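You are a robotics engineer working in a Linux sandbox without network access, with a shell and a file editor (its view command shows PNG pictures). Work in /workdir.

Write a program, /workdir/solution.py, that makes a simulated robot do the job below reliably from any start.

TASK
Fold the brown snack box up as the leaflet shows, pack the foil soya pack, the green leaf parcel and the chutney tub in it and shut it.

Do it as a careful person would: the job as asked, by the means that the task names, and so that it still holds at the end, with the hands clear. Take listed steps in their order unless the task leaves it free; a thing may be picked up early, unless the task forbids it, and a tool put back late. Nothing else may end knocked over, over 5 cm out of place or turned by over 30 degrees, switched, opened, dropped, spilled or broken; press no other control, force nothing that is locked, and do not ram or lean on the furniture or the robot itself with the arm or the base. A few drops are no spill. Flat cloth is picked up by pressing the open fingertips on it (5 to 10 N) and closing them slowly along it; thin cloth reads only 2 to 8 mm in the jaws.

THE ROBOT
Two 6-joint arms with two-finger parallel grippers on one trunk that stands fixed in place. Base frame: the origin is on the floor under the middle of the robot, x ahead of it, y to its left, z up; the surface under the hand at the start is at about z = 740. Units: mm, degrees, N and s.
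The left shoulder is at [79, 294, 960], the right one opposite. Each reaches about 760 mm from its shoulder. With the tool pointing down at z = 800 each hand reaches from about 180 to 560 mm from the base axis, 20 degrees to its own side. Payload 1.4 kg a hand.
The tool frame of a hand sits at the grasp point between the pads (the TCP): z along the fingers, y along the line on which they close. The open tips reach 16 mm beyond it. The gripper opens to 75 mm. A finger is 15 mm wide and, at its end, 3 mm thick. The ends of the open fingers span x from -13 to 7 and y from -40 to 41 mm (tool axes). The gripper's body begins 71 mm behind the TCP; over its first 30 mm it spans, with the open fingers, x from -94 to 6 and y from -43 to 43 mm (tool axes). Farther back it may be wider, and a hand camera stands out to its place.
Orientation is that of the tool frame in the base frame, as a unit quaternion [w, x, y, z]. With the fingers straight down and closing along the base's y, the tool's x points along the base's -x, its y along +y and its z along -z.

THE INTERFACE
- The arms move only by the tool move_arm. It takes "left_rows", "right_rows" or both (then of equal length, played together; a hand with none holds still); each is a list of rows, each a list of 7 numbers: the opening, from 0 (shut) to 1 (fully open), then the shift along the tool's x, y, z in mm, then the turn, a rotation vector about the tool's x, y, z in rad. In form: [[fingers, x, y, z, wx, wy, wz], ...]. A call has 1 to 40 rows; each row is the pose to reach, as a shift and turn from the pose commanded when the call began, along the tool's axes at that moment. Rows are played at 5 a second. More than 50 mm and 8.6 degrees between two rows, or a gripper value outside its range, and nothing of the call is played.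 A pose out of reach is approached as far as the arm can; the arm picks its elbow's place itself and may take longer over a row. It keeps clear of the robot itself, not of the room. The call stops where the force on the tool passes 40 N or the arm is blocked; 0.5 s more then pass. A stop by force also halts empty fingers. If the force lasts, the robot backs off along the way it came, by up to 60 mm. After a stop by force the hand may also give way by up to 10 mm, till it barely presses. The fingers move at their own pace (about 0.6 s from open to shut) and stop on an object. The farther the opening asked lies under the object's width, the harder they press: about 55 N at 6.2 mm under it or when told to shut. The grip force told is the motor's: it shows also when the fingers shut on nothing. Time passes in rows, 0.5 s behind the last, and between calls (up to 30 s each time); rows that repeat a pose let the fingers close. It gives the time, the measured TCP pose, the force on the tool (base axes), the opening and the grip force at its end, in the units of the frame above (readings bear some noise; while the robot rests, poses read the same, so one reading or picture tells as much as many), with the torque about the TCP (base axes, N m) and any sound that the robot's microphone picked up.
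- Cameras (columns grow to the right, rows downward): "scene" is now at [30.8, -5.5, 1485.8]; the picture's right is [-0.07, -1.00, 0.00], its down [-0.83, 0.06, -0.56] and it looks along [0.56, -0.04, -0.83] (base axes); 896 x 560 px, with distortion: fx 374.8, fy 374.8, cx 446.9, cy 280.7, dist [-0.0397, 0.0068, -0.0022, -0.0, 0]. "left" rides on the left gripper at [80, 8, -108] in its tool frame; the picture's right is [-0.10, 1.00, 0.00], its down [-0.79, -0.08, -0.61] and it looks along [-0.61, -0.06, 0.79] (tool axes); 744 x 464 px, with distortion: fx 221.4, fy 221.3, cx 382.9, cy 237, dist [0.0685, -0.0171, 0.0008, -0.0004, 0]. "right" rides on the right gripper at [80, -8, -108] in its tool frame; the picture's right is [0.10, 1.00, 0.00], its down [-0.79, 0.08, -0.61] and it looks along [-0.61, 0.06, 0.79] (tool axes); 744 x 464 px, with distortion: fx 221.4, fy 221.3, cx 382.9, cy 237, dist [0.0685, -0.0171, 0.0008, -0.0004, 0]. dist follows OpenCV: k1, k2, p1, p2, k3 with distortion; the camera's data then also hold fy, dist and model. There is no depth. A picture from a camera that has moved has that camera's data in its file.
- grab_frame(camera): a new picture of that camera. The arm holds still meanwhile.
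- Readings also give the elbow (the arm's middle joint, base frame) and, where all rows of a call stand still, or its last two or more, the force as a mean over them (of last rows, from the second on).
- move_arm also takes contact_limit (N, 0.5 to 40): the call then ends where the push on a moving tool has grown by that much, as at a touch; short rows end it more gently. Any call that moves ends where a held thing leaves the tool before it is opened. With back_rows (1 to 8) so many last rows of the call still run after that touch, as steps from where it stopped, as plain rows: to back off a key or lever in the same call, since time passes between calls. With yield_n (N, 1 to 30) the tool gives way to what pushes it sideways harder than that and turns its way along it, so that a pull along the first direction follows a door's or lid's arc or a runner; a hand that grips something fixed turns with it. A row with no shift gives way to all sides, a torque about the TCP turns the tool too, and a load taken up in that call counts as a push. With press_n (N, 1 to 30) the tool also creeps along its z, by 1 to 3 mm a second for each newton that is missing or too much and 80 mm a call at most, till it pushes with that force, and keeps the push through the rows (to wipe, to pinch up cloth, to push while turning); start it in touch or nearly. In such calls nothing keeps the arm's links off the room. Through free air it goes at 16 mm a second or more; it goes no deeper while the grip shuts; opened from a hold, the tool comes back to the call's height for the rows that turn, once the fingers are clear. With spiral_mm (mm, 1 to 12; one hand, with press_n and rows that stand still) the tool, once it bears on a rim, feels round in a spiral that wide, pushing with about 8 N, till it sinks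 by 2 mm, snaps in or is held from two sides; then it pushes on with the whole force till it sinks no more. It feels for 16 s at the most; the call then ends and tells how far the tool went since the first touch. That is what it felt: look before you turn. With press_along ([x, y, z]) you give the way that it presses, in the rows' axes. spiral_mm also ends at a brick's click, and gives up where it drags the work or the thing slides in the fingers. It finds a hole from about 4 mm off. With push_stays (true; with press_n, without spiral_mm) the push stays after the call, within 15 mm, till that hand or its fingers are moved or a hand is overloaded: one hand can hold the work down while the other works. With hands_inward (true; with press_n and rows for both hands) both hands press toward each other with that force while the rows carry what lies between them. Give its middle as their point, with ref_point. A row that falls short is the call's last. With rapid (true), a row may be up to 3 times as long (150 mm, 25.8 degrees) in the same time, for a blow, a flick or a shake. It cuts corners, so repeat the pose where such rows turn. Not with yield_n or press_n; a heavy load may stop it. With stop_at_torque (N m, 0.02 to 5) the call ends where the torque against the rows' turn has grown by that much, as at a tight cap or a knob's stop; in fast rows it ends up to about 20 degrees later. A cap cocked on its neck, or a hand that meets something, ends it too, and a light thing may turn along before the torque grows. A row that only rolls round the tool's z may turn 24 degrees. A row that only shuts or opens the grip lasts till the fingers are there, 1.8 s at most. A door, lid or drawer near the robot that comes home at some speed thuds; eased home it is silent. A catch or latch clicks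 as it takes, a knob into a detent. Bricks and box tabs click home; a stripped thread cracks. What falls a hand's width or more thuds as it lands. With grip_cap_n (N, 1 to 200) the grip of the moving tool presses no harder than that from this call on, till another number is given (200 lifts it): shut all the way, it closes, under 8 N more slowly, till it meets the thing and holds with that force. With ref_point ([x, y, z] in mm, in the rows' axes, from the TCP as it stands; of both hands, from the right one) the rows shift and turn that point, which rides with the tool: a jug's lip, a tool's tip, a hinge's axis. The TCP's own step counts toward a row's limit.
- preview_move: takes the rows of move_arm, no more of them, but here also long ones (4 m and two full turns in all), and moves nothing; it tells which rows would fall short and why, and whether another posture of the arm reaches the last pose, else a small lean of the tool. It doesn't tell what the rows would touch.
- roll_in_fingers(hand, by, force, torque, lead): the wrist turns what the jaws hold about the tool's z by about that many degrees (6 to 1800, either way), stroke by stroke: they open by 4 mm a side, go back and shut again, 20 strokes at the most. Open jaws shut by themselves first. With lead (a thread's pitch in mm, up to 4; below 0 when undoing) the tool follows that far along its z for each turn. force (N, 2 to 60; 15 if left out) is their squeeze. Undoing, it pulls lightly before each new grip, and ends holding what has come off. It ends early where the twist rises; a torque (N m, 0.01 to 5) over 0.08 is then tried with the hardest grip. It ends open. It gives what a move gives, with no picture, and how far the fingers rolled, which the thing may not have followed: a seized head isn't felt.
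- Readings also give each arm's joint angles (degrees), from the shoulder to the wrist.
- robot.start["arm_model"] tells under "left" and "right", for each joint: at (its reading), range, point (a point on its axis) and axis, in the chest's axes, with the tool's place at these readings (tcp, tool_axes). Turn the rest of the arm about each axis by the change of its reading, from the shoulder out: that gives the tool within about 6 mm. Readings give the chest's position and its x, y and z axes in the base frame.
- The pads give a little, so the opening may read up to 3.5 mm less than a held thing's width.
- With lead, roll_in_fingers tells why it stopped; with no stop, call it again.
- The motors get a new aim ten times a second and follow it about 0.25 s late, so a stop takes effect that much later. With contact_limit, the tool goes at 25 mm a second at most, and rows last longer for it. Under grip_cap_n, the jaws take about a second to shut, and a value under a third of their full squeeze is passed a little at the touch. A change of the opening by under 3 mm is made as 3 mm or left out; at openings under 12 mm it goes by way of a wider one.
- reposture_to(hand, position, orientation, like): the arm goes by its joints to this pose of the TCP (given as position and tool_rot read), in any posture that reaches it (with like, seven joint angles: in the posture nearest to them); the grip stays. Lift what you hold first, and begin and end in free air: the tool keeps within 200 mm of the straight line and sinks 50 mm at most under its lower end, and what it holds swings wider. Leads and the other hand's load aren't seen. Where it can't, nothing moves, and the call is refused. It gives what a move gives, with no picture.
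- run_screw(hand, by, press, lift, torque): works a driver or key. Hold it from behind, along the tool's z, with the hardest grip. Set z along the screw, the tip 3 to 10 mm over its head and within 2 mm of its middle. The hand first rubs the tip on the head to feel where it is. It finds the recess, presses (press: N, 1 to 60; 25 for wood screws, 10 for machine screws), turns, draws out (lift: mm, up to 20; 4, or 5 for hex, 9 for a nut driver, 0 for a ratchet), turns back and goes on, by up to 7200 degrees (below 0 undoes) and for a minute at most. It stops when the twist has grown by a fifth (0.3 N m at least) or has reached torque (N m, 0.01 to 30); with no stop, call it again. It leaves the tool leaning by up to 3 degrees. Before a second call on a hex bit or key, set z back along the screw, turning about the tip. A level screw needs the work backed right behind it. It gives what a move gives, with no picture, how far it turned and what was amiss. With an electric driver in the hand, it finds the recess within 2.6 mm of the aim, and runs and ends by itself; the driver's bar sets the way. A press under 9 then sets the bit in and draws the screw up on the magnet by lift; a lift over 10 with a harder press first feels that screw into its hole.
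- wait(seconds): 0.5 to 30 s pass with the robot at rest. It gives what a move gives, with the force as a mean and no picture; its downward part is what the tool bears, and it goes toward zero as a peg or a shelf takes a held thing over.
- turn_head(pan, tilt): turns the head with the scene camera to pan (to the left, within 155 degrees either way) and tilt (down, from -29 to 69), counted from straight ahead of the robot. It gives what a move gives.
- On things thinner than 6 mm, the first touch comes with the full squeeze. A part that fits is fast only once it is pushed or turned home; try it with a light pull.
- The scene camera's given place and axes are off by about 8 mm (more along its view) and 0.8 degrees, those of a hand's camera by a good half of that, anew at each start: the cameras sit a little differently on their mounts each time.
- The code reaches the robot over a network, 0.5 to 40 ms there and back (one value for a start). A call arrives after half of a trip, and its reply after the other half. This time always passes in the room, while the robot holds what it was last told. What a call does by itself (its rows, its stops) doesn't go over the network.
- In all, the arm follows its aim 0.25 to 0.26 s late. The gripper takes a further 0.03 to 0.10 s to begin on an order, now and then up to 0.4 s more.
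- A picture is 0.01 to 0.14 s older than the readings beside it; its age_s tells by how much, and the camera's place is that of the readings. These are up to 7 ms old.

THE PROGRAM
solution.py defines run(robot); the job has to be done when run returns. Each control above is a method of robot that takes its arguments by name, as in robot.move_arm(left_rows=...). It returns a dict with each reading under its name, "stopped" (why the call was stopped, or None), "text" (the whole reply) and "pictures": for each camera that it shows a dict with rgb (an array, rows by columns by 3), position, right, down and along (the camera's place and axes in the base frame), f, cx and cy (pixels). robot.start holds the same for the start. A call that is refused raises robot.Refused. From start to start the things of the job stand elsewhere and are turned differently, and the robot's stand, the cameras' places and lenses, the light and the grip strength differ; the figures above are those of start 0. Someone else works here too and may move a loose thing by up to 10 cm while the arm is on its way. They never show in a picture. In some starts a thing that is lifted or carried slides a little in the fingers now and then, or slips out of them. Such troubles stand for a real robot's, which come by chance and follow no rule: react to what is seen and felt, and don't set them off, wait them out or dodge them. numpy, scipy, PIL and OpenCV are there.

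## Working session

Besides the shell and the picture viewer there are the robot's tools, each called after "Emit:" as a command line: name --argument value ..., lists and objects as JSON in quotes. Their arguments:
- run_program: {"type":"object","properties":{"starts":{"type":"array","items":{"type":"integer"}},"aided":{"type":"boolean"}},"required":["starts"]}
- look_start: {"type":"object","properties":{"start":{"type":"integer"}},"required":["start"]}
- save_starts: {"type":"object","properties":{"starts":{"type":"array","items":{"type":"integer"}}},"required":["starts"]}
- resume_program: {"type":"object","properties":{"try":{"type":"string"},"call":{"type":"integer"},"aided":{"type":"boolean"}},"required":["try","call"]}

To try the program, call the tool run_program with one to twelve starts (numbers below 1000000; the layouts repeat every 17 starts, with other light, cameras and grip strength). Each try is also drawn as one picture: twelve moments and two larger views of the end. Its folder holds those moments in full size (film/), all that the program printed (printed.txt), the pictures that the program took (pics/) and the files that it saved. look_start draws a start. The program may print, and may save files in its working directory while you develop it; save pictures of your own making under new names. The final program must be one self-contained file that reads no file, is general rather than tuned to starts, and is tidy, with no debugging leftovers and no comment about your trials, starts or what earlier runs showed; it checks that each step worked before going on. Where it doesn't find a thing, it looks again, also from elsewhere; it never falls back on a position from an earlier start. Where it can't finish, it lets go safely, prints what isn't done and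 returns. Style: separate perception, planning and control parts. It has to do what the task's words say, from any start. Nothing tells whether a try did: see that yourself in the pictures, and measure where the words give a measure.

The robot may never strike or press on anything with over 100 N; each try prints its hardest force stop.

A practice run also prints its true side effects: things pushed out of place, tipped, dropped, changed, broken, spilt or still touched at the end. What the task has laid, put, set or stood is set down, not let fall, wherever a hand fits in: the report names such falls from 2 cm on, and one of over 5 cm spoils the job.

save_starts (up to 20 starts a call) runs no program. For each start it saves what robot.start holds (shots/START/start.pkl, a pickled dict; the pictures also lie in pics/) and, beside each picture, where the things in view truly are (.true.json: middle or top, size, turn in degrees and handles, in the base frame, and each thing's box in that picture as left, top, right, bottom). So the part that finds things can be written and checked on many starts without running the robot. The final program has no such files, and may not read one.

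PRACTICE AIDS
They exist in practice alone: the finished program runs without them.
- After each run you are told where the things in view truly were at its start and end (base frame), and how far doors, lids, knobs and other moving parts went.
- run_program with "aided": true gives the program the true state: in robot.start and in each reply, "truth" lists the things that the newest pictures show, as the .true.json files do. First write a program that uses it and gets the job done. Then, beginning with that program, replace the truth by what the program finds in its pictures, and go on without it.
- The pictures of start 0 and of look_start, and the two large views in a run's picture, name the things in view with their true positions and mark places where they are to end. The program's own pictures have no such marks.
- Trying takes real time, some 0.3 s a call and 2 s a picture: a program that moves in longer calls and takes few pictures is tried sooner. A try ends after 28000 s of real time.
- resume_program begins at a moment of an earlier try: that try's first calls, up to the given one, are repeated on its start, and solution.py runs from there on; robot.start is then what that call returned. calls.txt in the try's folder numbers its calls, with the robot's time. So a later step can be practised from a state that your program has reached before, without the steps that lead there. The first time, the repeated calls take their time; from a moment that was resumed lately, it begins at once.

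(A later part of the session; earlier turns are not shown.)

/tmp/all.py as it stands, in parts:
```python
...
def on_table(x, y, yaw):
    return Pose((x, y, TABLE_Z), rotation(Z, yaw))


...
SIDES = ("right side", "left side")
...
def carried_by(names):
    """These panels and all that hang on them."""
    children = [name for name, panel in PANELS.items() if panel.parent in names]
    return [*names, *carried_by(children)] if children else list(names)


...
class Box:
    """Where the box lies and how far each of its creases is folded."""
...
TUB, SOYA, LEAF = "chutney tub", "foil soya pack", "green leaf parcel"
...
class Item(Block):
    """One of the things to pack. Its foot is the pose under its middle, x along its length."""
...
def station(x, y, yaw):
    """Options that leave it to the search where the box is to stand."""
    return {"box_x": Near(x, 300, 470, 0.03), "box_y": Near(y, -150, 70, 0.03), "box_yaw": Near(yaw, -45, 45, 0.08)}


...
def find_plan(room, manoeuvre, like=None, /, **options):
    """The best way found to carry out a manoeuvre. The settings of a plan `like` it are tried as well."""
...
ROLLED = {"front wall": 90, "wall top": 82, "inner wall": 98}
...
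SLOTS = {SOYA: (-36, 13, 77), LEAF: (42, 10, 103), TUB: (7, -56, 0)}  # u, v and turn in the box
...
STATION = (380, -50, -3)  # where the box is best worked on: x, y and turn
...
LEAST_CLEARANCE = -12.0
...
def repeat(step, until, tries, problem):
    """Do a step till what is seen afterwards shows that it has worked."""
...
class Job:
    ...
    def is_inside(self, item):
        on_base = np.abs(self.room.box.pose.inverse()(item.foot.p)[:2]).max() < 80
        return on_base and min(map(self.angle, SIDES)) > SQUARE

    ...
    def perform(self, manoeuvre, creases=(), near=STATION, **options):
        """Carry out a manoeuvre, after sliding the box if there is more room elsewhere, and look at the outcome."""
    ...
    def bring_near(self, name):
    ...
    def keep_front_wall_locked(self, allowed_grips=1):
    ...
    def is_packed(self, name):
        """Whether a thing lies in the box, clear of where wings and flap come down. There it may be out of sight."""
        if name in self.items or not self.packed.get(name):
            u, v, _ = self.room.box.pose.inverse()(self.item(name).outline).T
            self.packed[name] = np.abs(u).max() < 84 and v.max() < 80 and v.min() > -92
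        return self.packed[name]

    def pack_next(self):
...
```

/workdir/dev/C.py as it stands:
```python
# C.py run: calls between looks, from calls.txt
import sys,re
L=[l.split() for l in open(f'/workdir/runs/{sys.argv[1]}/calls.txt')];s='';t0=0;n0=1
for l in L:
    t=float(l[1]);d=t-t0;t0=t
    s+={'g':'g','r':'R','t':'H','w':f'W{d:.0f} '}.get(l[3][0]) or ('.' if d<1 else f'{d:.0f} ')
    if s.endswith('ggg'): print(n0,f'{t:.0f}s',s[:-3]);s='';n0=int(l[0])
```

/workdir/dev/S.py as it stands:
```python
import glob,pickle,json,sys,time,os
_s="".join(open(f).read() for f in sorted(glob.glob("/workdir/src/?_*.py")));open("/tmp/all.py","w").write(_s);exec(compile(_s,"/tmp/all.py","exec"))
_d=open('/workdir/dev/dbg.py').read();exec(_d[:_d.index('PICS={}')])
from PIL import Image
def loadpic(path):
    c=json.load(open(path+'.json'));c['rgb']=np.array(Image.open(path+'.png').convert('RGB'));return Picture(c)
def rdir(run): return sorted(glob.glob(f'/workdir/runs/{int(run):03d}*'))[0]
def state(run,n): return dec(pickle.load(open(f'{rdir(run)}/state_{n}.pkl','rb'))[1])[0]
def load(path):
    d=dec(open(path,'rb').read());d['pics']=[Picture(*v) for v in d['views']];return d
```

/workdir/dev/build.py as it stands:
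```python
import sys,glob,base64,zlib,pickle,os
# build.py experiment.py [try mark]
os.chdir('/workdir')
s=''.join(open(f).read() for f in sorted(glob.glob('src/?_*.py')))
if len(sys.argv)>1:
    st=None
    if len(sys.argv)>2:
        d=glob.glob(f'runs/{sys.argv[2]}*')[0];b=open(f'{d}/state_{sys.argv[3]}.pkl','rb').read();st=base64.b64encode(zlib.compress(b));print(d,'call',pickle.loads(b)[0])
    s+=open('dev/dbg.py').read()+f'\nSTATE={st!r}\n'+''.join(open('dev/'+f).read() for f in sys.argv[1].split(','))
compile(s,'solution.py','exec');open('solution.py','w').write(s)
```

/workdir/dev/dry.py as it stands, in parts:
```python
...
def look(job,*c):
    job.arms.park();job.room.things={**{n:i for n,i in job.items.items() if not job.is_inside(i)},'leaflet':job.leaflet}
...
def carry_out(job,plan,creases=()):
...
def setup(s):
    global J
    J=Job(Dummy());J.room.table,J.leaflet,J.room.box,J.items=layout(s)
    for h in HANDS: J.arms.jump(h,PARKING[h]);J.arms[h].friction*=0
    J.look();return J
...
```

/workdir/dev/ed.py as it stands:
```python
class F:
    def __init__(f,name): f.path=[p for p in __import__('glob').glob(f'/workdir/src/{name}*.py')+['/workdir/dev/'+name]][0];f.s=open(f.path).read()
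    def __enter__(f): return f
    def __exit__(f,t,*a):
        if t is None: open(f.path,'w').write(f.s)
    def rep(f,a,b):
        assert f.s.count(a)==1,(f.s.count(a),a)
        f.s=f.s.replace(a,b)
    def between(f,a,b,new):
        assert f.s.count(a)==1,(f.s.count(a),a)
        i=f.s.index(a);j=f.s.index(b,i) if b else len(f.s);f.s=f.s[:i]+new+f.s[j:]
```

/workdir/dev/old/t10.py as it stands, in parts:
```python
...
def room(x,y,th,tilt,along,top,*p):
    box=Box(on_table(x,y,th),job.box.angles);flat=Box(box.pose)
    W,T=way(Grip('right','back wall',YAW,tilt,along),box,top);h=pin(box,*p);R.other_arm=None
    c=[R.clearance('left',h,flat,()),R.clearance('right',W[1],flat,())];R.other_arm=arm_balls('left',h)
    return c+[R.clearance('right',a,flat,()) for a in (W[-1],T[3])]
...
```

```bash
cd /workdir/dev; cat > /tmp/a.py <<'E'
from ed import F
with F('f') as f:
    f.between('    def pack_next','    def shut_lid','''    def pack_next(self, clearance):
        """Pack a thing for which there is so much room. If there is none, move the box or a thing."""
        self.keep_front_wall_locked()
        waiting = [self.item(name) for name in SLOTS if not self.is_packed(name)]
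        for item in waiting:
            plan = find_plan(self.room, pack, item=item)
            if plan.clearance > clearance or self.is_inside(item):
                return self.carry_out(plan)
        for item in waiting[:1]:
            if find_plan(self.room, pack, item=item, **station(*STATION)).clearance > clearance + 4:
                self.perform(pack, item=item)
            else:
                self.bring_near(item.name)

    def pack_items(self):
        clearances = iter(np.linspace(-2, LEAST_CLEARANCE, 14))
        repeat(lambda: self.pack_next(next(clearances)), lambda: all(map(self.is_packed, SLOTS)), 14,
               "not all things get into the box")

''')
E
python - < /tmp/a.py; cat > /tmp/a.py <<'E'
from dry import *
for gx,gy in ((10,10),(0,0),(20,0)):
    J=setup(13)
    J.room.box=Box(on_table(376+gx,-13+gy,7),{**ROLLED,**{n:90 for n in carried_by(SIDES)},'back wall':15,'left wing':92,'right wing':91,'flap':63})
    J.items={SOYA:Item(SOYA,on_table(253+gx,271+gy,-18)),LEAF:Item(LEAF,on_table(511+gx,265+gy,-2)),TUB:Item(TUB,on_table(376+gx,257+gy,0))}
    J.arms.clicks=2;J.look();print(gx,gy);J.pack_items()
E
OMP_NUM_THREADS=1 python - < /tmp/a.py; for d in ../runs/096*; do b=$(basename $d); echo $b $(python C.py $b | sed -E 's/.*W18.*/c/; s/.*gg[2-4] 2 [3-7] [2-7] .*/p/; s/.*W16 2 2.*/SH/; s/.*W16.*/e/; s/.*W26.*/w/; s/.* W2 .*/BW/; s/.* W1 .*/f/; s/^[0-9].*/./' | tr -d '\n'); done
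```

```text
10 10
   pack flip0 end180 spin-90 lean-5 leaf(521,275,-2) P2 
   pack flip0 end0 spin69 lean-14 tub(386,267,0) P4 
   set_aside x320 x_shift18 left flip0 spin27 lean11 soya(263,281,-18) y286 P2 
   pack flip0 end180 spin-67 lean-7 soya(338,286,-1) P2 
0 0
   pack flip0 end180 spin-90 lean-5 leaf(511,265,-2) P2 
   pack flip0 end0 spin69 lean-14 tub(376,257,0) P4 
   set_aside x380 left flip0 lean15 soya(253,271,-18) y281 P2 
   pack flip0 end180 spin-67 lean-7 soya(380,281,0) P2 
20 0
   pack flip0 end180 spin-90 lean-5 leaf(531,265,-2) P2 
   pack flip0 end0 spin69 lean-14 tub(396,257,0) P4 
   pack flip0 end180 soya(273,271,-18) P34 RS:-3 stand:-1
096_start102 ...pppppppppc.pppc.eeee..BW.w..w.f.......SHSH
096_start103 ..pppc.pppc.e.e.ee..BW.w..w.f.......SH
096_start104 ..ppppc..pp..e.e.e.e..BW.w..w.f.......SH
096_start106 ......pppc.pppcee.ee..BW.w..w.f.......SH
096_start108 ..pppcpppc.e.e.ee..BW.w..w.f.......SH
096_start109 pppc.pppc.e.ee.e..BW.w..w.f........SH
096_start110 .....pp....p.ppc.e.e.ee..BW.w..w.f.......SH
096_start111 ......ppp..pppc.e.e.e.e..BWw..w.f.......SH
096_start113 ...........p..p.pppc.e.e.ee...BWBWBW.w..w.f........SH
096_start115 .......ppp..pppc.e.e.ee..BW.w..w.f
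096_start117 .........ppppc.pppce.ee.e..BW.w..w.f.......SH
096_start119 ....ppp.cpppc.e.e.ee..BW.w..w.f.......SH
```

```bash
cd /workdir/dev; python build.py w.py
```

```text
(no output)
```

Emit:
run_program --starts '[102,113,115,119,122,123,124,129,131,133,135,136]' --aided true

```text
start 102: the program ran to its end; ended at 1851 s after 1063 calls; force stops 0; side effects: none; picture: runs/097_start102/film.png
truly, at the start (base frame, mm): brown snack box middle [456.0, -72.0, 741.0], turned -165.0 degrees; foil soya pack middle [407.0, 190.0, 750.0], turned 29.0 degrees; brown snack box inside top [456.0, -74.0, 743.0], turned -165.0 degrees; green leaf parcel middle [540.0, 312.0, 750.0], turned 55.0 degrees; chutney tub middle [661.0, 146.0, 750.0], turned -19.0 degrees; brown snack box right side middle [347.0, -102.0, 741.0], turned to 0.0 degrees (shut 90.0, open 0.0); brown snack box right front ear middle [316.0, 11.0, 741.0], turned to -0.0 degrees (shut 90.0, open 0.0); brown snack box right back ear middle [378.0, -215.0, 741.0], turned to 0.0 degrees (shut 90.0, open 0.0); brown snack box front wall middle [425.0, 42.0, 741.0], turned to -0.0 degrees (shut 90.0, open 0.0); brown snack box back wall middle [487.0, -186.0, 741.0], turned to -0.0 degrees (shut 90.0, open 0.0); brown snack box wall top middle [417.0, 71.0, 741.0], turned to -0.0 degrees (shut 90.0, open 0.0); brown snack box inner wall middle [409.0, 99.0, 741.0], turned to -0.0 degrees (shut 90.0, open 0.0); brown snack box right lid wing middle [418.0, -326.0, 741.0], turned to 0.0 degrees (shut 90.0, open 0.0); brown snack box left side middle [565.0, -42.0, 741.0], turned to 0.0 degrees (shut 90.0, open 0.0); brown snack box lid middle [517.0, -295.0, 741.0],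 turned to 0.0 degrees (shut 90.0, open 0.0); brown snack box left front ear middle [534.0, 71.0, 741.0], turned to -0.0 degrees (shut 90.0, open 0.0)
truly, at the end (base frame, mm): brown snack box wall top middle [406.0, 84.0, 794.0], turned to 91.6 degrees (shut 90.0, open 0.0); brown snack box front wall middle [406.0, 87.0, 768.0], turned to 89.5 degrees (shut 90.0, open 0.0); brown snack box inner wall middle [406.0, 80.0, 768.0], turned to 87.6 degrees (shut 90.0, open 0.0); brown snack box back wall middle [410.0, -97.0, 768.0], turned to 87.7 degrees (shut 90.0, open 0.0)
truly, parts that move: brown snack box right side turns from 90 (shut) to 0 (open) degrees: 0 at the start, 0 to 160 on the way, 89.4 at the end; brown snack box right front ear turns from 90 (shut) to 0 (open) degrees: -0 at the start, -75.3 to 162.7 on the way, 89.6 at the end; brown snack box right back ear turns from 90 (shut) to 0 (open) degrees: 0 at the start, -75.3 to 162.4 on the way, 89.5 at the end; brown snack box front wall turns from 90 (shut) to 0 (open) degrees: -0 at the start, -0.7 to 90.3 on the way, 89.5 at the end; brown snack box back wall turns from 90 (shut) to 0 (open) degrees: -0 at the start, -2.1 to 90.5 on the way, 87.7 at the end; brown snack box wall top turns from 90 (shut) to 0 (open) degrees: -0 at the start, -0.2 to 97 on the way, 91.6 at the end; brown snack box inner wall turns from 90 (shut) to 0 (open) degrees: -0 at the start, -0 to 106.9 on the way, 87.6 at the end; brown snack box right lid wing turns from 90 (shut) to 0 (open) degrees: 0 at the start, 0 to 152.6 on the way, 90.9 at the end

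start 113: the program ran to its end; ended at 1684 s after 934 calls; force stops 0; side effects: none; picture: runs/097_start113/film.png
truly, at the start (base frame, mm): brown snack box middle [463.0, -282.0, 741.0], turned -161.0 degrees; foil soya pack middle [497.0, 146.0, 750.0], turned -157.0 degrees; brown snack box inside top [464.0, -284.0, 743.0], turned -161.0 degrees; green leaf parcel middle [654.0, -138.0, 750.0], turned 119.0 degrees; chutney tub middle [614.0, 34.0, 750.0], turned -17.0 degrees; brown snack box right side middle [356.0, -320.0, 741.0], turned to 0.0 degrees (shut 90.0, open 0.0); brown snack box right front ear middle [318.0, -209.0, 741.0], turned to -0.0 degrees (shut 90.0, open 0.0); brown snack box front wall middle [424.0, -171.0, 741.0], turned to -0.0 degrees (shut 90.0, open 0.0); brown snack box wall top middle [414.0, -142.0, 741.0], turned to -0.0 degrees (shut 90.0, open 0.0); brown snack box right back ear middle [396.0, -431.0, 741.0], turned to 0.0 degrees (shut 90.0, open 0.0); brown snack box inner wall middle [404.0, -115.0, 741.0], turned to -0.0 degrees (shut 90.0, open 0.0); brown snack box back wall middle [502.0, -394.0, 741.0], turned to -0.0 degrees (shut 90.0, open 0.0); brown snack box left side middle [570.0, -245.0, 741.0], turned to 0.0 degrees (shut 90.0, open 0.0); brown snack box left front ear middle [531.0, -134.0, 741.0], turned to -0.0 degrees (shut 90.0, open 0.0); brown snack box left back ear middle [609.0, -356.0, 741.0], turned to 0.0 degrees (shut 90.0, open 0.0); brown snack box right lid wing middle [444.0, -538.0, 741.0], turned to 0.0 degrees (shut 90.0, open 0.0)
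truly, at the end (base frame, mm): cup rack middle [415.0, 735.0, 748.0], turned -90.0 degrees; brown snack box wall top middle [400.0, 69.0, 794.0], turned to 90.9 degrees (shut 90.0, open 0.0); brown snack box back wall middle [408.0, -112.0, 768.0], turned to 87.7 degrees (shut 90.0, open 0.0); brown snack box front wall middle [400.0, 72.0, 768.0], turned to 89.5 degrees (shut 90.0, open 0.0); brown snack box inner wall middle [400.0, 65.0, 768.0], turned to 88.3 degrees (shut 90.0, open 0.0); brown snack box lid flap middle [400.0, 60.0, 769.0], turned to 86.2 degrees (shut 90.0, open 0.0)
truly, parts that move: brown snack box right side turns from 90 (shut) to 0 (open) degrees: 0 at the start, 0 to 155.6 on the way, 89.5 at the end; brown snack box right front ear turns from 90 (shut) to 0 (open) degrees: -0 at the start, -56.4 to 162.2 on the way, 89.6 at the end; brown snack box front wall turns from 90 (shut) to 0 (open) degrees: -0 at the start, -0.2 to 90.4 on the way, 89.5 at the end; brown snack box wall top turns from 90 (shut) to 0 (open) degrees: -0 at the start, -0.1 to 96.4 on the way, 90.9 at the end; brown snack box right back ear turns from 90 (shut) to 0 (open) degrees: 0 at the start, -56.8 to 161.7 on the way, 89.5 at the end; brown snack box inner wall turns from 90 (shut) to 0 (open) degrees: -0 at the start, -0 to 107.3 on the way, 88.3 at the end; brown snack box back wall turns from 90 (shut) to 0 (open) degrees: -0 at the start, -2.2 to 90.5 on the way, 87.7 at the end; brown snack box left side turns from 90 (shut) to 0 (open) degrees: 0 at the start, 0 to 148.3 on the way, 89.5 at the end

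start 115: the program ran to its end; ended at 1501 s after 809 calls; force stops 0; side effects: none; picture: runs/097_start115/film.png
truly, at the start (base frame, mm): brown snack box middle [336.0, -7.0, 741.0], turned 178.0 degrees; foil soya pack middle [253.0, 271.0, 750.0], turned -18.0 degrees; brown snack box inside top [336.0, -8.0, 743.0], turned 178.0 degrees; green leaf parcel middle [529.0, 103.0, 750.0], turned 127.0 degrees; chutney tub middle [552.0, -9.0, 750.0], turned -69.0 degrees; brown snack box inner wall middle [342.0, 171.0, 741.0], turned to -0.0 degrees (shut 90.0, open 0.0); brown snack box right side middle [223.0, -3.0, 741.0], turned to 0.0 degrees (shut 90.0, open 0.0); brown snack box right back ear middle [219.0, -120.0, 741.0], turned to 0.0 degrees (shut 90.0, open 0.0); brown snack box back wall middle [332.0, -125.0, 741.0], turned to -0.0 degrees (shut 90.0, open 0.0); brown snack box wall top middle [341.0, 141.0, 741.0], turned to -0.0 degrees (shut 90.0, open 0.0); brown snack box front wall middle [340.0, 112.0, 741.0], turned to -0.0 degrees (shut 90.0, open 0.0); brown snack box right front ear middle [227.0, 114.0, 741.0], turned to -0.0 degrees (shut 90.0, open 0.0); brown snack box left side middle [449.0, -10.0, 741.0], turned to 0.0 degrees (shut 90.0, open 0.0); brown snack box left front ear middle [452.0, 107.0, 741.0], turned to -0.0 degrees (shut 90.0, open 0.0); brown snack box right lid wing middle [225.0, -238.0, 741.0], turned to 0.0 degrees (shut 90.0, open 0.0); brown snack box left back ear middle [445.0, -128.0, 741.0], turned to 0.0 degrees (shut 90.0, open 0.0)
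truly, at the end (base frame, mm): brown snack box back wall middle [386.0, -113.0, 768.0], turned to 87.7 degrees (shut 90.0, open 0.0); brown snack box wall top middle [366.0, 68.0, 794.0], turned to 91.0 degrees (shut 90.0, open 0.0); brown snack box front wall middle [366.0, 71.0, 768.0], turned to 89.5 degrees (shut 90.0, open 0.0); brown snack box inner wall middle [367.0, 64.0, 768.0], turned to 88.2 degrees (shut 90.0, open 0.0); brown snack box lid flap middle [367.0, 59.0, 770.0], turned to 86.7 degrees (shut 90.0, open 0.0)
truly, parts that move: brown snack box inner wall turns from 90 (shut) to 0 (open) degrees: -0 at the start, -0 to 109.4 on the way, 88.2 at the end; brown snack box right side turns from 90 (shut) to 0 (open) degrees: 0 at the start, 0 to 154.4 on the way, 89.4 at the end; brown snack box right back ear turns from 90 (shut) to 0 (open) degrees: 0 at the start, -52.9 to 162.1 on the way, 89.5 at the end; brown snack box back wall turns from 90 (shut) to 0 (open) degrees: -0 at the start, -1.4 to 90.5 on the way, 87.7 at the end; brown snack box wall top turns from 90 (shut) to 0 (open) degrees: -0 at the start, -0.1 to 97 on the way, 91 at the end; brown snack box front wall turns from 90 (shut) to 0 (open) degrees: -0 at the start, -0.7 to 90.4 on the way, 89.5 at the end; brown snack box right front ear turns from 90 (shut) to 0 (open) degrees: -0 at the start, -52.6 to 162.4 on the way, 89.6 at the end; brown snack box left side turns from 90 (shut) to 0 (open) degrees: 0 at the start, 0 to 149.3 on the way, 89.4 at the end

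start 119: the program ran to its end; ended at 1482 s after 836 calls; force stops 0; side effects: none; picture: runs/097_start119/film.png
truly, at the start (base frame, mm): brown snack box middle [456.0, -72.0, 741.0], turned -165.0 degrees; foil soya pack middle [407.0, 190.0, 750.0], turned 29.0 degrees; brown snack box inside top [456.0, -74.0, 743.0], turned -165.0 degrees; green leaf parcel middle [540.0, 312.0, 750.0], turned 55.0 degrees; chutney tub middle [661.0, 146.0, 750.0], turned -19.0 degrees; brown snack box right side middle [346.0, -102.0, 741.0], turned to 0.0 degrees (shut 90.0, open 0.0); brown snack box right front ear middle [316.0, 11.0, 741.0], turned to -0.0 degrees (shut 90.0, open 0.0); brown snack box right back ear middle [378.0, -215.0, 741.0], turned to 0.0 degrees (shut 90.0, open 0.0); brown snack box inner wall middle [409.0, 99.0, 741.0], turned to -0.0 degrees (shut 90.0, open 0.0); brown snack box wall top middle [417.0, 71.0, 741.0], turned to -0.0 degrees (shut 90.0, open 0.0); brown snack box front wall middle [425.0, 42.0, 741.0], turned to -0.0 degrees (shut 90.0, open 0.0); brown snack box back wall middle [487.0, -186.0, 741.0], turned to -0.0 degrees (shut 90.0, open 0.0); brown snack box right lid wing middle [418.0, -326.0, 741.0], turned to 0.0 degrees (shut 90.0, open 0.0); brown snack box left side middle [565.0, -43.0, 741.0], turned to 0.0 degrees (shut 90.0, open 0.0); brown snack box left front ear middle [534.0, 71.0, 741.0], turned to -0.0 degrees (shut 90.0, open 0.0); brown snack box lid middle [516.0, -295.0, 741.0], turned to 0.0 degrees (shut 90.0, open 0.0)
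truly, at the end (base frame, mm): brown snack box back wall middle [407.0, -107.0, 768.0], turned to 87.7 degrees (shut 90.0, open 0.0); brown snack box wall top middle [401.0, 74.0, 795.0], turned to 90.5 degrees (shut 90.0, open 0.0); brown snack box front wall middle [401.0, 77.0, 768.0], turned to 89.5 degrees (shut 90.0, open 0.0); brown snack box inner wall middle [401.0, 70.0, 768.0], turned to 88.8 degrees (shut 90.0, open 0.0)
truly, parts that move: brown snack box right side turns from 90 (shut) to 0 (open) degrees: 0 at the start, 0 to 154.2 on the way, 89.4 at the end; brown snack box right front ear turns from 90 (shut) to 0 (open) degrees: -0 at the start, -51.7 to 162.7 on the way, 89.6 at the end; brown snack box right back ear turns from 90 (shut) to 0 (open) degrees: 0 at the start, -52.1 to 160.8 on the way, 89.5 at the end; brown snack box inner wall turns from 90 (shut) to 0 (open) degrees: -0 at the start, -0 to 106.2 on the way, 88.8 at the end; brown snack box wall top turns from 90 (shut) to 0 (open) degrees: -0 at the start, -0.1 to 97.2 on the way, 90.5 at the end; brown snack box front wall turns from 90 (shut) to 0 (open) degrees: -0 at the start, -1 to 90.4 on the way, 89.5 at the end; brown snack box back wall turns from 90 (shut) to 0 (open) degrees: -0 at the start, -2.2 to 90.5 on the way, 87.7 at the end; brown snack box right lid wing turns from 90 (shut) to 0 (open) degrees: 0 at the start, 0 to 152.3 on the way, 90.7 at the end

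start 122: the program ran to its end; ended at 1692 s after 956 calls; force stops 0; side effects: none; picture: runs/097_start122/film.png
truly, at the start (base frame, mm): brown snack box middle [509.0, -126.0, 741.0], turned 172.0 degrees; foil soya pack middle [446.0, 175.0, 750.0], turned 6.0 degrees; brown snack box inside top [509.0, -128.0, 743.0], turned 172.0 degrees; green leaf parcel middle [575.0, 243.0, 750.0], turned 90.0 degrees; chutney tub middle [635.0, 39.0, 750.0], turned -131.0 degrees; brown snack box right side middle [397.0, -111.0, 741.0], turned to 0.0 degrees (shut 90.0, open 0.0); brown snack box right front ear middle [413.0, 6.0, 741.0], turned to -0.0 degrees (shut 90.0, open 0.0); brown snack box right back ear middle [382.0, -227.0, 741.0], turned to 0.0 degrees (shut 90.0, open 0.0); brown snack box inner wall middle [533.0, 50.0, 741.0], turned to -0.0 degrees (shut 90.0, open 0.0); brown snack box wall top middle [529.0, 21.0, 741.0], turned to -0.0 degrees (shut 90.0, open 0.0); brown snack box front wall middle [525.0, -9.0, 741.0], turned to -0.0 degrees (shut 90.0, open 0.0); brown snack box back wall middle [493.0, -243.0, 741.0], turned to -0.0 degrees (shut 90.0, open 0.0); brown snack box right lid wing middle [376.0, -345.0, 741.0], turned to 0.0 degrees (shut 90.0, open 0.0); brown snack box lid middle [478.0, -355.0, 741.0], turned to 0.0 degrees (shut 90.0, open 0.0); brown snack box left front ear middle [637.0, -25.0, 741.0], turned to -0.0 degrees (shut 90.0, open 0.0); brown snack box left side middle [621.0, -141.0, 741.0], turned to 0.0 degrees (shut 90.0, open 0.0)
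truly, at the end (base frame, mm): brown snack box back wall middle [408.0, -115.0, 768.0], turned to 87.7 degrees (shut 90.0, open 0.0); brown snack box wall top middle [407.0, 66.0, 795.0], turned to 90.5 degrees (shut 90.0, open 0.0); brown snack box front wall middle [407.0, 69.0, 768.0], turned to 89.5 degrees (shut 90.0, open 0.0); cup rack middle [415.0, 785.0, 748.0], turned -90.0 degrees; brown snack box inner wall middle [408.0, 62.0, 768.0], turned to 88.7 degrees (shut 90.0, open 0.0)
truly, parts that move: brown snack box right side turns from 90 (shut) to 0 (open) degrees: 0 at the start, 0 to 158.8 on the way, 89.5 at the end; brown snack box right front ear turns from 90 (shut) to 0 (open) degrees: -0 at the start, -66.7 to 162.5 on the way, 89.6 at the end; brown snack box right back ear turns from 90 (shut) to 0 (open) degrees: 0 at the start, -67 to 160.7 on the way, 89.5 at the end; brown snack box inner wall turns from 90 (shut) to 0 (open) degrees: -0 at the start, -0 to 111.5 on the way, 88.7 at the end; brown snack box wall top turns from 90 (shut) to 0 (open) degrees: -0 at the start, -0.2 to 97.1 on the way, 90.5 at the end; brown snack box front wall turns from 90 (shut) to 0 (open) degrees: -0 at the start, -1.7 to 90.4 on the way, 89.5 at the end; brown snack box back wall turns from 90 (shut) to 0 (open) degrees: -0 at the start, -1.4 to 90.5 on the way, 87.7 at the end; brown snack box right lid wing turns from 90 (shut) to 0 (open) degrees: 0 at the start, 0 to 152.4 on the way, 90.8 at the end

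start 123: the program ran to its end; ended at 1549 s after 872 calls; force stops 0; side effects: none; picture: runs/097_start123/film.png
truly, at the start (base frame, mm): brown snack box middle [296.0, -70.0, 741.0], turned -179.0 degrees; foil soya pack middle [253.0, 212.0, 750.0], turned 150.0 degrees; brown snack box inside top [296.0, -72.0, 743.0], turned -179.0 degrees; green leaf parcel middle [410.0, 191.0, 750.0], turned -70.0 degrees; chutney tub middle [598.0, 119.0, 750.0], turned -119.0 degrees; brown snack box back wall middle [297.0, -189.0, 741.0], turned to -0.0 degrees (shut 90.0, open 0.0); brown snack box left side middle [409.0, -69.0, 741.0], turned to 0.0 degrees (shut 90.0, open 0.0); brown snack box left back ear middle [410.0, -186.0, 741.0], turned to 0.0 degrees (shut 90.0, open 0.0); brown snack box inner wall middle [293.0, 107.0, 741.0], turned to -0.0 degrees (shut 90.0, open 0.0); brown snack box right side middle [182.0, -72.0, 741.0], turned to 0.0 degrees (shut 90.0, open 0.0); brown snack box right back ear middle [184.0, -189.0, 741.0], turned to 0.0 degrees (shut 90.0, open 0.0); brown snack box wall top middle [294.0, 78.0, 741.0], turned to -0.0 degrees (shut 90.0, open 0.0); brown snack box front wall middle [294.0, 48.0, 741.0], turned to -0.0 degrees (shut 90.0, open 0.0); brown snack box left front ear middle [407.0, 49.0, 741.0], turned to -0.0 degrees (shut 90.0, open 0.0); brown snack box lid middle [299.0, -302.0, 741.0], turned to 0.0 degrees (shut 90.0, open 0.0); brown snack box right front ear middle [181.0, 46.0, 741.0], turned to -0.0 degrees (shut 90.0, open 0.0)
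truly, at the end (base frame, mm): brown snack box back wall middle [365.0, -116.0, 768.0], turned to 87.7 degrees (shut 90.0, open 0.0); brown snack box wall top middle [348.0, 64.0, 794.0], turned to 92.8 degrees (shut 90.0, open 0.0); brown snack box front wall middle [347.0, 68.0, 768.0], turned to 89.5 degrees (shut 90.0, open 0.0); brown snack box inner wall middle [348.0, 60.0, 768.0], turned to 86.4 degrees (shut 90.0, open 0.0); brown snack box lid flap middle [349.0, 56.0, 768.0], turned to 86.1 degrees (shut 90.0, open 0.0)
truly, parts that move: brown snack box back wall turns from 90 (shut) to 0 (open) degrees: -0 at the start, -1.8 to 90.5 on the way, 87.7 at the end; brown snack box left side turns from 90 (shut) to 0 (open) degrees: 0 at the start, 0 to 159.9 on the way, 89.7 at the end; brown snack box left back ear turns from 90 (shut) to 0 (open) degrees: 0 at the start, -70.7 to 153.8 on the way, 89.5 at the end; brown snack box inner wall turns from 90 (shut) to 0 (open) degrees: -0 at the start, -0 to 111.6 on the way, 86.4 at the end; brown snack box right side turns from 90 (shut) to 0 (open) degrees: 0 at the start, 0 to 157.8 on the way, 90.2 at the end; brown snack box right back ear turns from 90 (shut) to 0 (open) degrees: 0 at the start, -64 to 163.3 on the way, 89.6 at the end; brown snack box wall top turns from 90 (shut) to 0 (open) degrees: -0 at the start, -0.1 to 92.8 on the way, 92.8 at the end; brown snack box front wall turns from 90 (shut) to 0 (open) degrees: -0 at the start, -1 to 90.4 on the way, 89.5 at the end

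start 124: the program ran to its end; ended at 1493 s after 893 calls; force stops 0; side effects: none; picture: runs/097_start124/film.png
truly, at the start (base frame, mm): brown snack box middle [366.0, -126.0, 741.0], turned 160.0 degrees; foil soya pack middle [597.0, 176.0, 750.0], turned 158.0 degrees; brown snack box inside top [365.0, -128.0, 743.0], turned 160.0 degrees; green leaf parcel middle [505.0, 283.0, 750.0], turned -13.0 degrees; chutney tub middle [414.0, 157.0, 750.0], turned 177.0 degrees; brown snack box right side middle [259.0, -88.0, 741.0], turned to 0.0 degrees (shut 90.0, open 0.0); brown snack box right front ear middle [299.0, 23.0, 741.0], turned to -0.0 degrees (shut 90.0, open 0.0); brown snack box right back ear middle [220.0, -199.0, 741.0], turned to 0.0 degrees (shut 90.0, open 0.0); brown snack box front wall middle [406.0, -15.0, 741.0], turned to -0.0 degrees (shut 90.0, open 0.0); brown snack box back wall middle [326.0, -237.0, 741.0], turned to -0.0 degrees (shut 90.0, open 0.0); brown snack box wall top middle [416.0, 13.0, 741.0], turned to -0.0 degrees (shut 90.0, open 0.0); brown snack box inner wall middle [426.0, 41.0, 741.0], turned to -0.0 degrees (shut 90.0, open 0.0); brown snack box left side middle [472.0, -164.0, 741.0], turned to -0.0 degrees (shut 90.0, open 0.0); brown snack box right lid wing middle [190.0, -313.0, 741.0], turned to 0.0 degrees (shut 90.0, open 0.0); brown snack box left front ear middle [512.0, -53.0, 741.0], turned to -0.0 degrees (shut 90.0, open 0.0); brown snack box left back ear middle [433.0, -275.0, 741.0], turned to 0.0 degrees (shut 90.0, open 0.0)
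truly, at the end (base frame, mm): brown snack box back wall middle [400.0, -107.0, 768.0], turned to 87.7 degrees (shut 90.0, open 0.0); brown snack box wall top middle [389.0, 74.0, 794.0], turned to 92.1 degrees (shut 90.0, open 0.0); brown snack box front wall middle [389.0, 77.0, 768.0], turned to 89.5 degrees (shut 90.0, open 0.0); brown snack box inner wall middle [390.0, 70.0, 768.0], turned to 87.1 degrees (shut 90.0, open 0.0)
truly, parts that move: brown snack box right side turns from 90 (shut) to 0 (open) degrees: 0 at the start, 0 to 153.4 on the way, 89.5 at the end; brown snack box right front ear turns from 90 (shut) to 0 (open) degrees: -0 at the start, -49 to 162.4 on the way, 89.6 at the end; brown snack box right back ear turns from 90 (shut) to 0 (open) degrees: 0 at the start, -49.4 to 162.1 on the way, 89.5 at the end; brown snack box front wall turns from 90 (shut) to 0 (open) degrees: -0 at the start, -0.9 to 90.4 on the way, 89.5 at the end; brown snack box back wall turns from 90 (shut) to 0 (open) degrees: -0 at the start, -1.7 to 90.5 on the way, 87.7 at the end; brown snack box wall top turns from 90 (shut) to 0 (open) degrees: -0 at the start, -0.1 to 93.7 on the way, 92.1 at the end; brown snack box inner wall turns from 90 (shut) to 0 (open) degrees: -0 at the start, -0 to 106.3 on the way, 87.1 at the end; brown snack box left side turns from 90 (shut) to 0 (open) degrees: -0 at the start, -0 to 155.4 on the way, 90.4 at the end

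start 129: the program ran to its end; ended at 1526 s after 885 calls; force stops 0; side effects: none; picture: runs/097_start129/film.png
truly, at the start (base frame, mm): brown snack box middle [379.0, -263.0, 741.0], turned -179.0 degrees; foil soya pack middle [356.0, 47.0, 750.0], turned -158.0 degrees; brown snack box inside top [379.0, -264.0, 743.0], turned -179.0 degrees; green leaf parcel middle [647.0, 34.0, 750.0], turned 179.0 degrees; chutney tub middle [605.0, -125.0, 750.0], turned -160.0 degrees; brown snack box right side middle [266.0, -265.0, 741.0], turned to -0.0 degrees (shut 90.0, open 0.0); brown snack box right front ear middle [263.0, -147.0, 741.0], turned to -0.0 degrees (shut 90.0, open 0.0); brown snack box right back ear middle [268.0, -382.0, 741.0], turned to 0.0 degrees (shut 90.0, open 0.0); brown snack box front wall middle [376.0, -144.0, 741.0], turned to -0.0 degrees (shut 90.0, open 0.0); brown snack box back wall middle [381.0, -381.0, 741.0], turned to -0.0 degrees (shut 90.0, open 0.0); brown snack box wall top middle [376.0, -114.0, 741.0], turned to -0.0 degrees (shut 90.0, open 0.0); brown snack box inner wall middle [375.0, -85.0, 741.0], turned to -0.0 degrees (shut 90.0, open 0.0); brown snack box left side middle [492.0, -260.0, 741.0], turned to 0.0 degrees (shut 90.0, open 0.0); brown snack box left front ear middle [489.0, -143.0, 741.0], turned to -0.0 degrees (shut 90.0, open 0.0); brown snack box left back ear middle [494.0, -378.0, 741.0], turned to 0.0 degrees (shut 90.0, open 0.0); brown snack box right lid wing middle [281.0, -499.0, 741.0], turned to 0.0 degrees (shut 90.0, open 0.0)
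truly, at the end (base frame, mm): cup rack middle [365.0, 735.0, 748.0], turned -90.0 degrees; brown snack box back wall middle [400.0, -116.0, 768.0], turned to 87.7 degrees (shut 90.0, open 0.0); brown snack box wall top middle [393.0, 65.0, 794.0], turned to 91.7 degrees (shut 90.0, open 0.0); brown snack box front wall middle [393.0, 69.0, 768.0], turned to 89.5 degrees (shut 90.0, open 0.0); brown snack box inner wall middle [393.0, 62.0, 768.0], turned to 87.5 degrees (shut 90.0, open 0.0); brown snack box lid flap middle [393.0, 57.0, 770.0], turned to 86.7 degrees (shut 90.0, open 0.0)
truly, parts that move: brown snack box right side turns from 90 (shut) to 0 (open) degrees: -0 at the start, -0 to 157.7 on the way, 89.4 at the end; brown snack box right front ear turns from 90 (shut) to 0 (open) degrees: -0 at the start, -63.4 to 162.5 on the way, 89.6 at the end; brown snack box right back ear turns from 90 (shut) to 0 (open) degrees: 0 at the start, -63.8 to 161.5 on the way, 89.5 at the end; brown snack box front wall turns from 90 (shut) to 0 (open) degrees: -0 at the start, -0.9 to 90.4 on the way, 89.5 at the end; brown snack box back wall turns from 90 (shut) to 0 (open) degrees: -0 at the start, -2 to 90.5 on the way, 87.7 at the end; brown snack box wall top turns from 90 (shut) to 0 (open) degrees: -0 at the start, -0.2 to 94.3 on the way, 91.7 at the end; brown snack box inner wall turns from 90 (shut) to 0 (open) degrees: -0 at the start, -0 to 105.1 on the way, 87.5 at the end; brown snack box left side turns from 90 (shut) to 0 (open) degrees: 0 at the start, 0 to 154.4 on the way, 89.4 at the end

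start 131: the program ran to its end; ended at 1470 s after 860 calls; force stops 0; side effects: none; picture: runs/097_start131/film.png
truly, at the start (base frame, mm): brown snack box middle [428.0, -80.0, 741.0], turned -160.0 degrees; foil soya pack middle [350.0, 213.0, 750.0], turned 130.0 degrees; brown snack box inside top [429.0, -82.0, 743.0], turned -160.0 degrees; green leaf parcel middle [532.0, 286.0, 750.0], turned 82.0 degrees; chutney tub middle [564.0, 158.0, 750.0], turned -69.0 degrees; brown snack box right side middle [322.0, -119.0, 741.0], turned to 0.0 degrees (shut 90.0, open 0.0); brown snack box right front ear middle [281.0, -9.0, 741.0], turned to -0.0 degrees (shut 90.0, open 0.0); brown snack box inner wall middle [366.0, 86.0, 741.0], turned to -0.0 degrees (shut 90.0, open 0.0); brown snack box front wall middle [387.0, 31.0, 741.0], turned to -0.0 degrees (shut 90.0, open 0.0); brown snack box wall top middle [377.0, 59.0, 741.0], turned to -0.0 degrees (shut 90.0, open 0.0); brown snack box right back ear middle [363.0, -230.0, 741.0], turned to 0.0 degrees (shut 90.0, open 0.0); brown snack box back wall middle [469.0, -191.0, 741.0], turned to -0.0 degrees (shut 90.0, open 0.0); brown snack box left front ear middle [493.0, 69.0, 741.0], turned to -0.0 degrees (shut 90.0, open 0.0); brown snack box left side middle [534.0, -41.0, 741.0], turned to 0.0 degrees (shut 90.0, open 0.0); brown snack box left back ear middle [575.0, -151.0, 741.0], turned to 0.0 degrees (shut 90.0, open 0.0); brown snack box right lid wing middle [413.0, -336.0, 741.0], turned to 0.0 degrees (shut 90.0, open 0.0)
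truly, at the end (base frame, mm): brown snack box back wall middle [400.0, -112.0, 768.0], turned to 87.7 degrees (shut 90.0, open 0.0); brown snack box wall top middle [389.0, 69.0, 795.0], turned to 90.2 degrees (shut 90.0, open 0.0); brown snack box front wall middle [389.0, 73.0, 768.0], turned to 89.5 degrees (shut 90.0, open 0.0); brown snack box inner wall middle [389.0, 66.0, 768.0], turned to 89.1 degrees (shut 90.0, open 0.0); brown snack box lid flap middle [390.0, 61.0, 770.0], turned to 86.7 degrees (shut 90.0, open 0.0)
truly, parts that move: brown snack box right side turns from 90 (shut) to 0 (open) degrees: 0 at the start, 0 to 158.5 on the way, 89.4 at the end; brown snack box right front ear turns from 90 (shut) to 0 (open) degrees: -0 at the start, -65.9 to 162.2 on the way, 89.6 at the end; brown snack box inner wall turns from 90 (shut) to 0 (open) degrees: -0 at the start, -0 to 109.2 on the way, 89.1 at the end; brown snack box front wall turns from 90 (shut) to 0 (open) degrees: -0 at the start, -0.1 to 90.4 on the way, 89.5 at the end; brown snack box wall top turns from 90 (shut) to 0 (open) degrees: -0 at the start, -0.2 to 96 on the way, 90.2 at the end; brown snack box right back ear turns from 90 (shut) to 0 (open) degrees: 0 at the start, -66.3 to 162.9 on the way, 89.5 at the end; brown snack box back wall turns from 90 (shut) to 0 (open) degrees: -0 at the start, -1.6 to 90.5 on the way, 87.7 at the end; brown snack box left front ear turns from 90 (shut) to 0 (open) degrees: -0 at the start, -34.7 to 156.3 on the way, 89.6 at the end

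start 133: the program ran to its end; ended at 1617 s after 895 calls; force stops 0; side effects: none; picture: runs/097_start133/film.png
truly, at the start (base frame, mm): brown snack box middle [436.0, -65.0, 741.0], turned -178.0 degrees; foil soya pack middle [714.0, 96.0, 750.0], turned -94.0 degrees; brown snack box inside top [436.0, -67.0, 743.0], turned -178.0 degrees; green leaf parcel middle [485.0, 243.0, 750.0], turned -138.0 degrees; chutney tub middle [588.0, 93.0, 750.0], turned -144.0 degrees; brown snack box right side middle [323.0, -68.0, 741.0], turned to 0.0 degrees (shut 90.0, open 0.0); brown snack box right back ear middle [326.0, -186.0, 741.0], turned to 0.0 degrees (shut 90.0, open 0.0); brown snack box right front ear middle [320.0, 49.0, 741.0], turned to -0.0 degrees (shut 90.0, open 0.0); brown snack box back wall middle [439.0, -184.0, 741.0], turned to -0.0 degrees (shut 90.0, open 0.0); brown snack box front wall middle [433.0, 53.0, 741.0], turned to -0.0 degrees (shut 90.0, open 0.0); brown snack box wall top middle [432.0, 83.0, 741.0], turned to -0.0 degrees (shut 90.0, open 0.0); brown snack box inner wall middle [432.0, 112.0, 741.0], turned to -0.0 degrees (shut 90.0, open 0.0); brown snack box right lid wing middle [340.0, -303.0, 741.0], turned to 0.0 degrees (shut 90.0, open 0.0); brown snack box left side middle [549.0, -62.0, 741.0], turned to 0.0 degrees (shut 90.0, open 0.0); brown snack box lid middle [442.0, -297.0, 741.0], turned to 0.0 degrees (shut 90.0, open 0.0); brown snack box left back ear middle [552.0, -180.0, 741.0], turned to 0.0 degrees (shut 90.0, open 0.0)
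truly, at the end (base frame, mm): brown snack box back wall middle [403.0, -102.0, 768.0], turned to 87.7 degrees (shut 90.0, open 0.0); cup rack middle [415.0, 785.0, 748.0], turned -90.0 degrees; brown snack box wall top middle [397.0, 80.0, 794.0], turned to 91.2 degrees (shut 90.0, open 0.0); brown snack box front wall middle [397.0, 83.0, 768.0], turned to 89.5 degrees (shut 90.0, open 0.0); brown snack box inner wall middle [397.0, 76.0, 768.0], turned to 88.0 degrees (shut 90.0, open 0.0); brown snack box lid flap middle [397.0, 71.0, 771.0], turned to 86.9 degrees (shut 90.0, open 0.0)
truly, parts that move: brown snack box right side turns from 90 (shut) to 0 (open) degrees: 0 at the start, 0 to 157 on the way, 89.4 at the end; brown snack box right back ear turns from 90 (shut) to 0 (open) degrees: 0 at the start, -61.4 to 162.4 on the way, 89.5 at the end; brown snack box right front ear turns from 90 (shut) to 0 (open) degrees: -0 at the start, -61 to 162.3 on the way, 89.6 at the end; brown snack box back wall turns from 90 (shut) to 0 (open) degrees: -0 at the start, -2.1 to 90.5 on the way, 87.7 at the end; brown snack box front wall turns from 90 (shut) to 0 (open) degrees: -0 at the start, -1 to 90.3 on the way, 89.5 at the end; brown snack box wall top turns from 90 (shut) to 0 (open) degrees: -0 at the start, -0.1 to 96.9 on the way, 91.2 at the end; brown snack box inner wall turns from 90 (shut) to 0 (open) degrees: -0 at the start, -0 to 104.4 on the way, 88 at the end; brown snack box right lid wing turns from 90 (shut) to 0 (open) degrees: 0 at the start, 0 to 153.5 on the way, 91.4 at the end

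start 135: the program ran to its end; ended at 1446 s after 836 calls; force stops 0; side effects: none; picture: runs/097_start135/film.png
truly, at the start (base frame, mm): brown snack box middle [333.0, -147.0, 741.0], turned -175.0 degrees; foil soya pack middle [468.0, 297.0, 750.0], turned -61.0 degrees; brown snack box inside top [333.0, -149.0, 743.0], turned -175.0 degrees; green leaf parcel middle [433.0, 158.0, 750.0], turned -174.0 degrees; chutney tub middle [271.0, 195.0, 750.0], turned -94.0 degrees; brown snack box front wall middle [323.0, -29.0, 741.0], turned to -0.0 degrees (shut 90.0, open 0.0); brown snack box wall top middle [321.0, 1.0, 741.0], turned to -0.0 degrees (shut 90.0, open 0.0); brown snack box inner wall middle [319.0, 30.0, 741.0], turned to 0.0 degrees (shut 90.0, open 0.0); brown snack box right front ear middle [211.0, -39.0, 741.0], turned to -0.0 degrees (shut 90.0, open 0.0); brown snack box left front ear middle [436.0, -21.0, 741.0], turned to -0.0 degrees (shut 90.0, open 0.0); brown snack box right side middle [220.0, -156.0, 741.0], turned to 0.0 degrees (shut 90.0, open 0.0); brown snack box left side middle [446.0, -138.0, 741.0], turned to 0.0 degrees (shut 90.0, open 0.0); brown snack box back wall middle [342.0, -265.0, 741.0], turned to -0.0 degrees (shut 90.0, open 0.0); brown snack box right back ear middle [230.0, -273.0, 741.0], turned to 0.0 degrees (shut 90.0, open 0.0); brown snack box left back ear middle [455.0, -255.0, 741.0], turned to 0.0 degrees (shut 90.0, open 0.0); brown snack box lid middle [351.0, -378.0, 741.0], turned to 0.0 degrees (shut 90.0, open 0.0)
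truly, at the end (base frame, mm): brown snack box back wall middle [380.0, -114.0, 768.0], turned to 87.7 degrees (shut 90.0, open 0.0); brown snack box wall top middle [369.0, 67.0, 794.0], turned to 91.9 degrees (shut 90.0, open 0.0); brown snack box front wall middle [369.0, 70.0, 768.0], turned to 89.5 degrees (shut 90.0, open 0.0); brown snack box inner wall middle [369.0, 63.0, 768.0], turned to 87.3 degrees (shut 90.0, open 0.0)
truly, parts that move: brown snack box front wall turns from 90 (shut) to 0 (open) degrees: -0 at the start, -0.9 to 90.4 on the way, 89.5 at the end; brown snack box wall top turns from 90 (shut) to 0 (open) degrees: -0 at the start, -0.1 to 95.4 on the way, 91.9 at the end; brown snack box inner wall turns from 90 (shut) to 0 (open) degrees: 0 at the start, 0 to 108.8 on the way, 87.3 at the end; brown snack box right front ear turns from 90 (shut) to 0 (open) degrees: -0 at the start, -53.3 to 162.1 on the way, 89.6 at the end; brown snack box left front ear turns from 90 (shut) to 0 (open) degrees: -0 at the start, -54.4 to 155.5 on the way, 89.6 at the end; brown snack box right side turns from 90 (shut) to 0 (open) degrees: 0 at the start, 0 to 154.6 on the way, 89.4 at the end; brown snack box left side turns from 90 (shut) to 0 (open) degrees: 0 at the start, 0 to 155 on the way, 89.9 at the end; brown snack box back wall turns from 90 (shut) to 0 (open) degrees: -0 at the start, -1.5 to 90.5 on the way, 87.7 at the end

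start 136: the program ran to its end; ended at 1511 s after 875 calls; force stops 0; side effects: none; picture: runs/097_start136/film.png
truly, at the start (base frame, mm): brown snack box middle [456.0, -72.0, 741.0], turned -165.0 degrees; foil soya pack middle [407.0, 190.0, 750.0], turned 29.0 degrees; brown snack box inside top [456.0, -74.0, 743.0], turned -165.0 degrees; green leaf parcel middle [540.0, 312.0, 750.0], turned 55.0 degrees; chutney tub middle [661.0, 146.0, 750.0], turned -19.0 degrees; brown snack box right front ear middle [316.0, 11.0, 741.0], turned to -0.0 degrees (shut 90.0, open 0.0); brown snack box right side middle [346.0, -102.0, 741.0], turned to 0.0 degrees (shut 90.0, open 0.0); brown snack box inner wall middle [409.0, 99.0, 741.0], turned to -0.0 degrees (shut 90.0, open 0.0); brown snack box wall top middle [417.0, 71.0, 741.0], turned to -0.0 degrees (shut 90.0, open 0.0); brown snack box front wall middle [425.0, 42.0, 741.0], turned to -0.0 degrees (shut 90.0, open 0.0); brown snack box right back ear middle [378.0, -215.0, 741.0], turned to 0.0 degrees (shut 90.0, open 0.0); brown snack box left front ear middle [534.0, 71.0, 741.0], turned to -0.0 degrees (shut 90.0, open 0.0); brown snack box back wall middle [487.0, -186.0, 741.0], turned to -0.0 degrees (shut 90.0, open 0.0); brown snack box left side middle [565.0, -43.0, 741.0], turned to 0.0 degrees (shut 90.0, open 0.0); brown snack box right lid wing middle [418.0, -326.0, 741.0], turned to 0.0 degrees (shut 90.0, open 0.0); brown snack box left back ear middle [596.0, -156.0, 741.0], turned to 0.0 degrees (shut 90.0, open 0.0)
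truly, at the end (base frame, mm): brown snack box back wall middle [402.0, -102.0, 768.0], turned to 87.7 degrees (shut 90.0, open 0.0); brown snack box wall top middle [393.0, 79.0, 795.0], turned to 87.8 degrees (shut 90.0, open 0.0); brown snack box front wall middle [393.0, 82.0, 768.0], turned to 89.5 degrees (shut 90.0, open 0.0); brown snack box inner wall middle [393.0, 75.0, 769.0], turned to 91.5 degrees (shut 90.0, open 0.0); brown snack box lid flap middle [393.0, 70.0, 769.0], turned to 86.4 degrees (shut 90.0, open 0.0)
truly, parts that move: brown snack box right front ear turns from 90 (shut) to 0 (open) degrees: -0 at the start, -64.3 to 162.2 on the way, 89.6 at the end; brown snack box right side turns from 90 (shut) to 0 (open) degrees: 0 at the start, 0 to 158 on the way, 89.5 at the end; brown snack box inner wall turns from 90 (shut) to 0 (open) degrees: -0 at the start, -0 to 109.2 on the way, 91.5 at the end; brown snack box wall top turns from 90 (shut) to 0 (open) degrees: -0 at the start, -0.1 to 97.2 on the way, 87.8 at the end; brown snack box front wall turns from 90 (shut) to 0 (open) degrees: -0 at the start, -0.8 to 90.4 on the way, 89.5 at the end; brown snack box right back ear turns from 90 (shut) to 0 (open) degrees: 0 at the start, -64.6 to 161.7 on the way, 89.6 at the end; brown snack box left front ear turns from 90 (shut) to 0 (open) degrees: -0 at the start, -38.9 to 156.2 on the way, 89.6 at the end; brown snack box back wall turns from 90 (shut) to 0 (open) degrees: -0 at the start, -2.2 to 90.5 on the way, 87.7 at the end
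```

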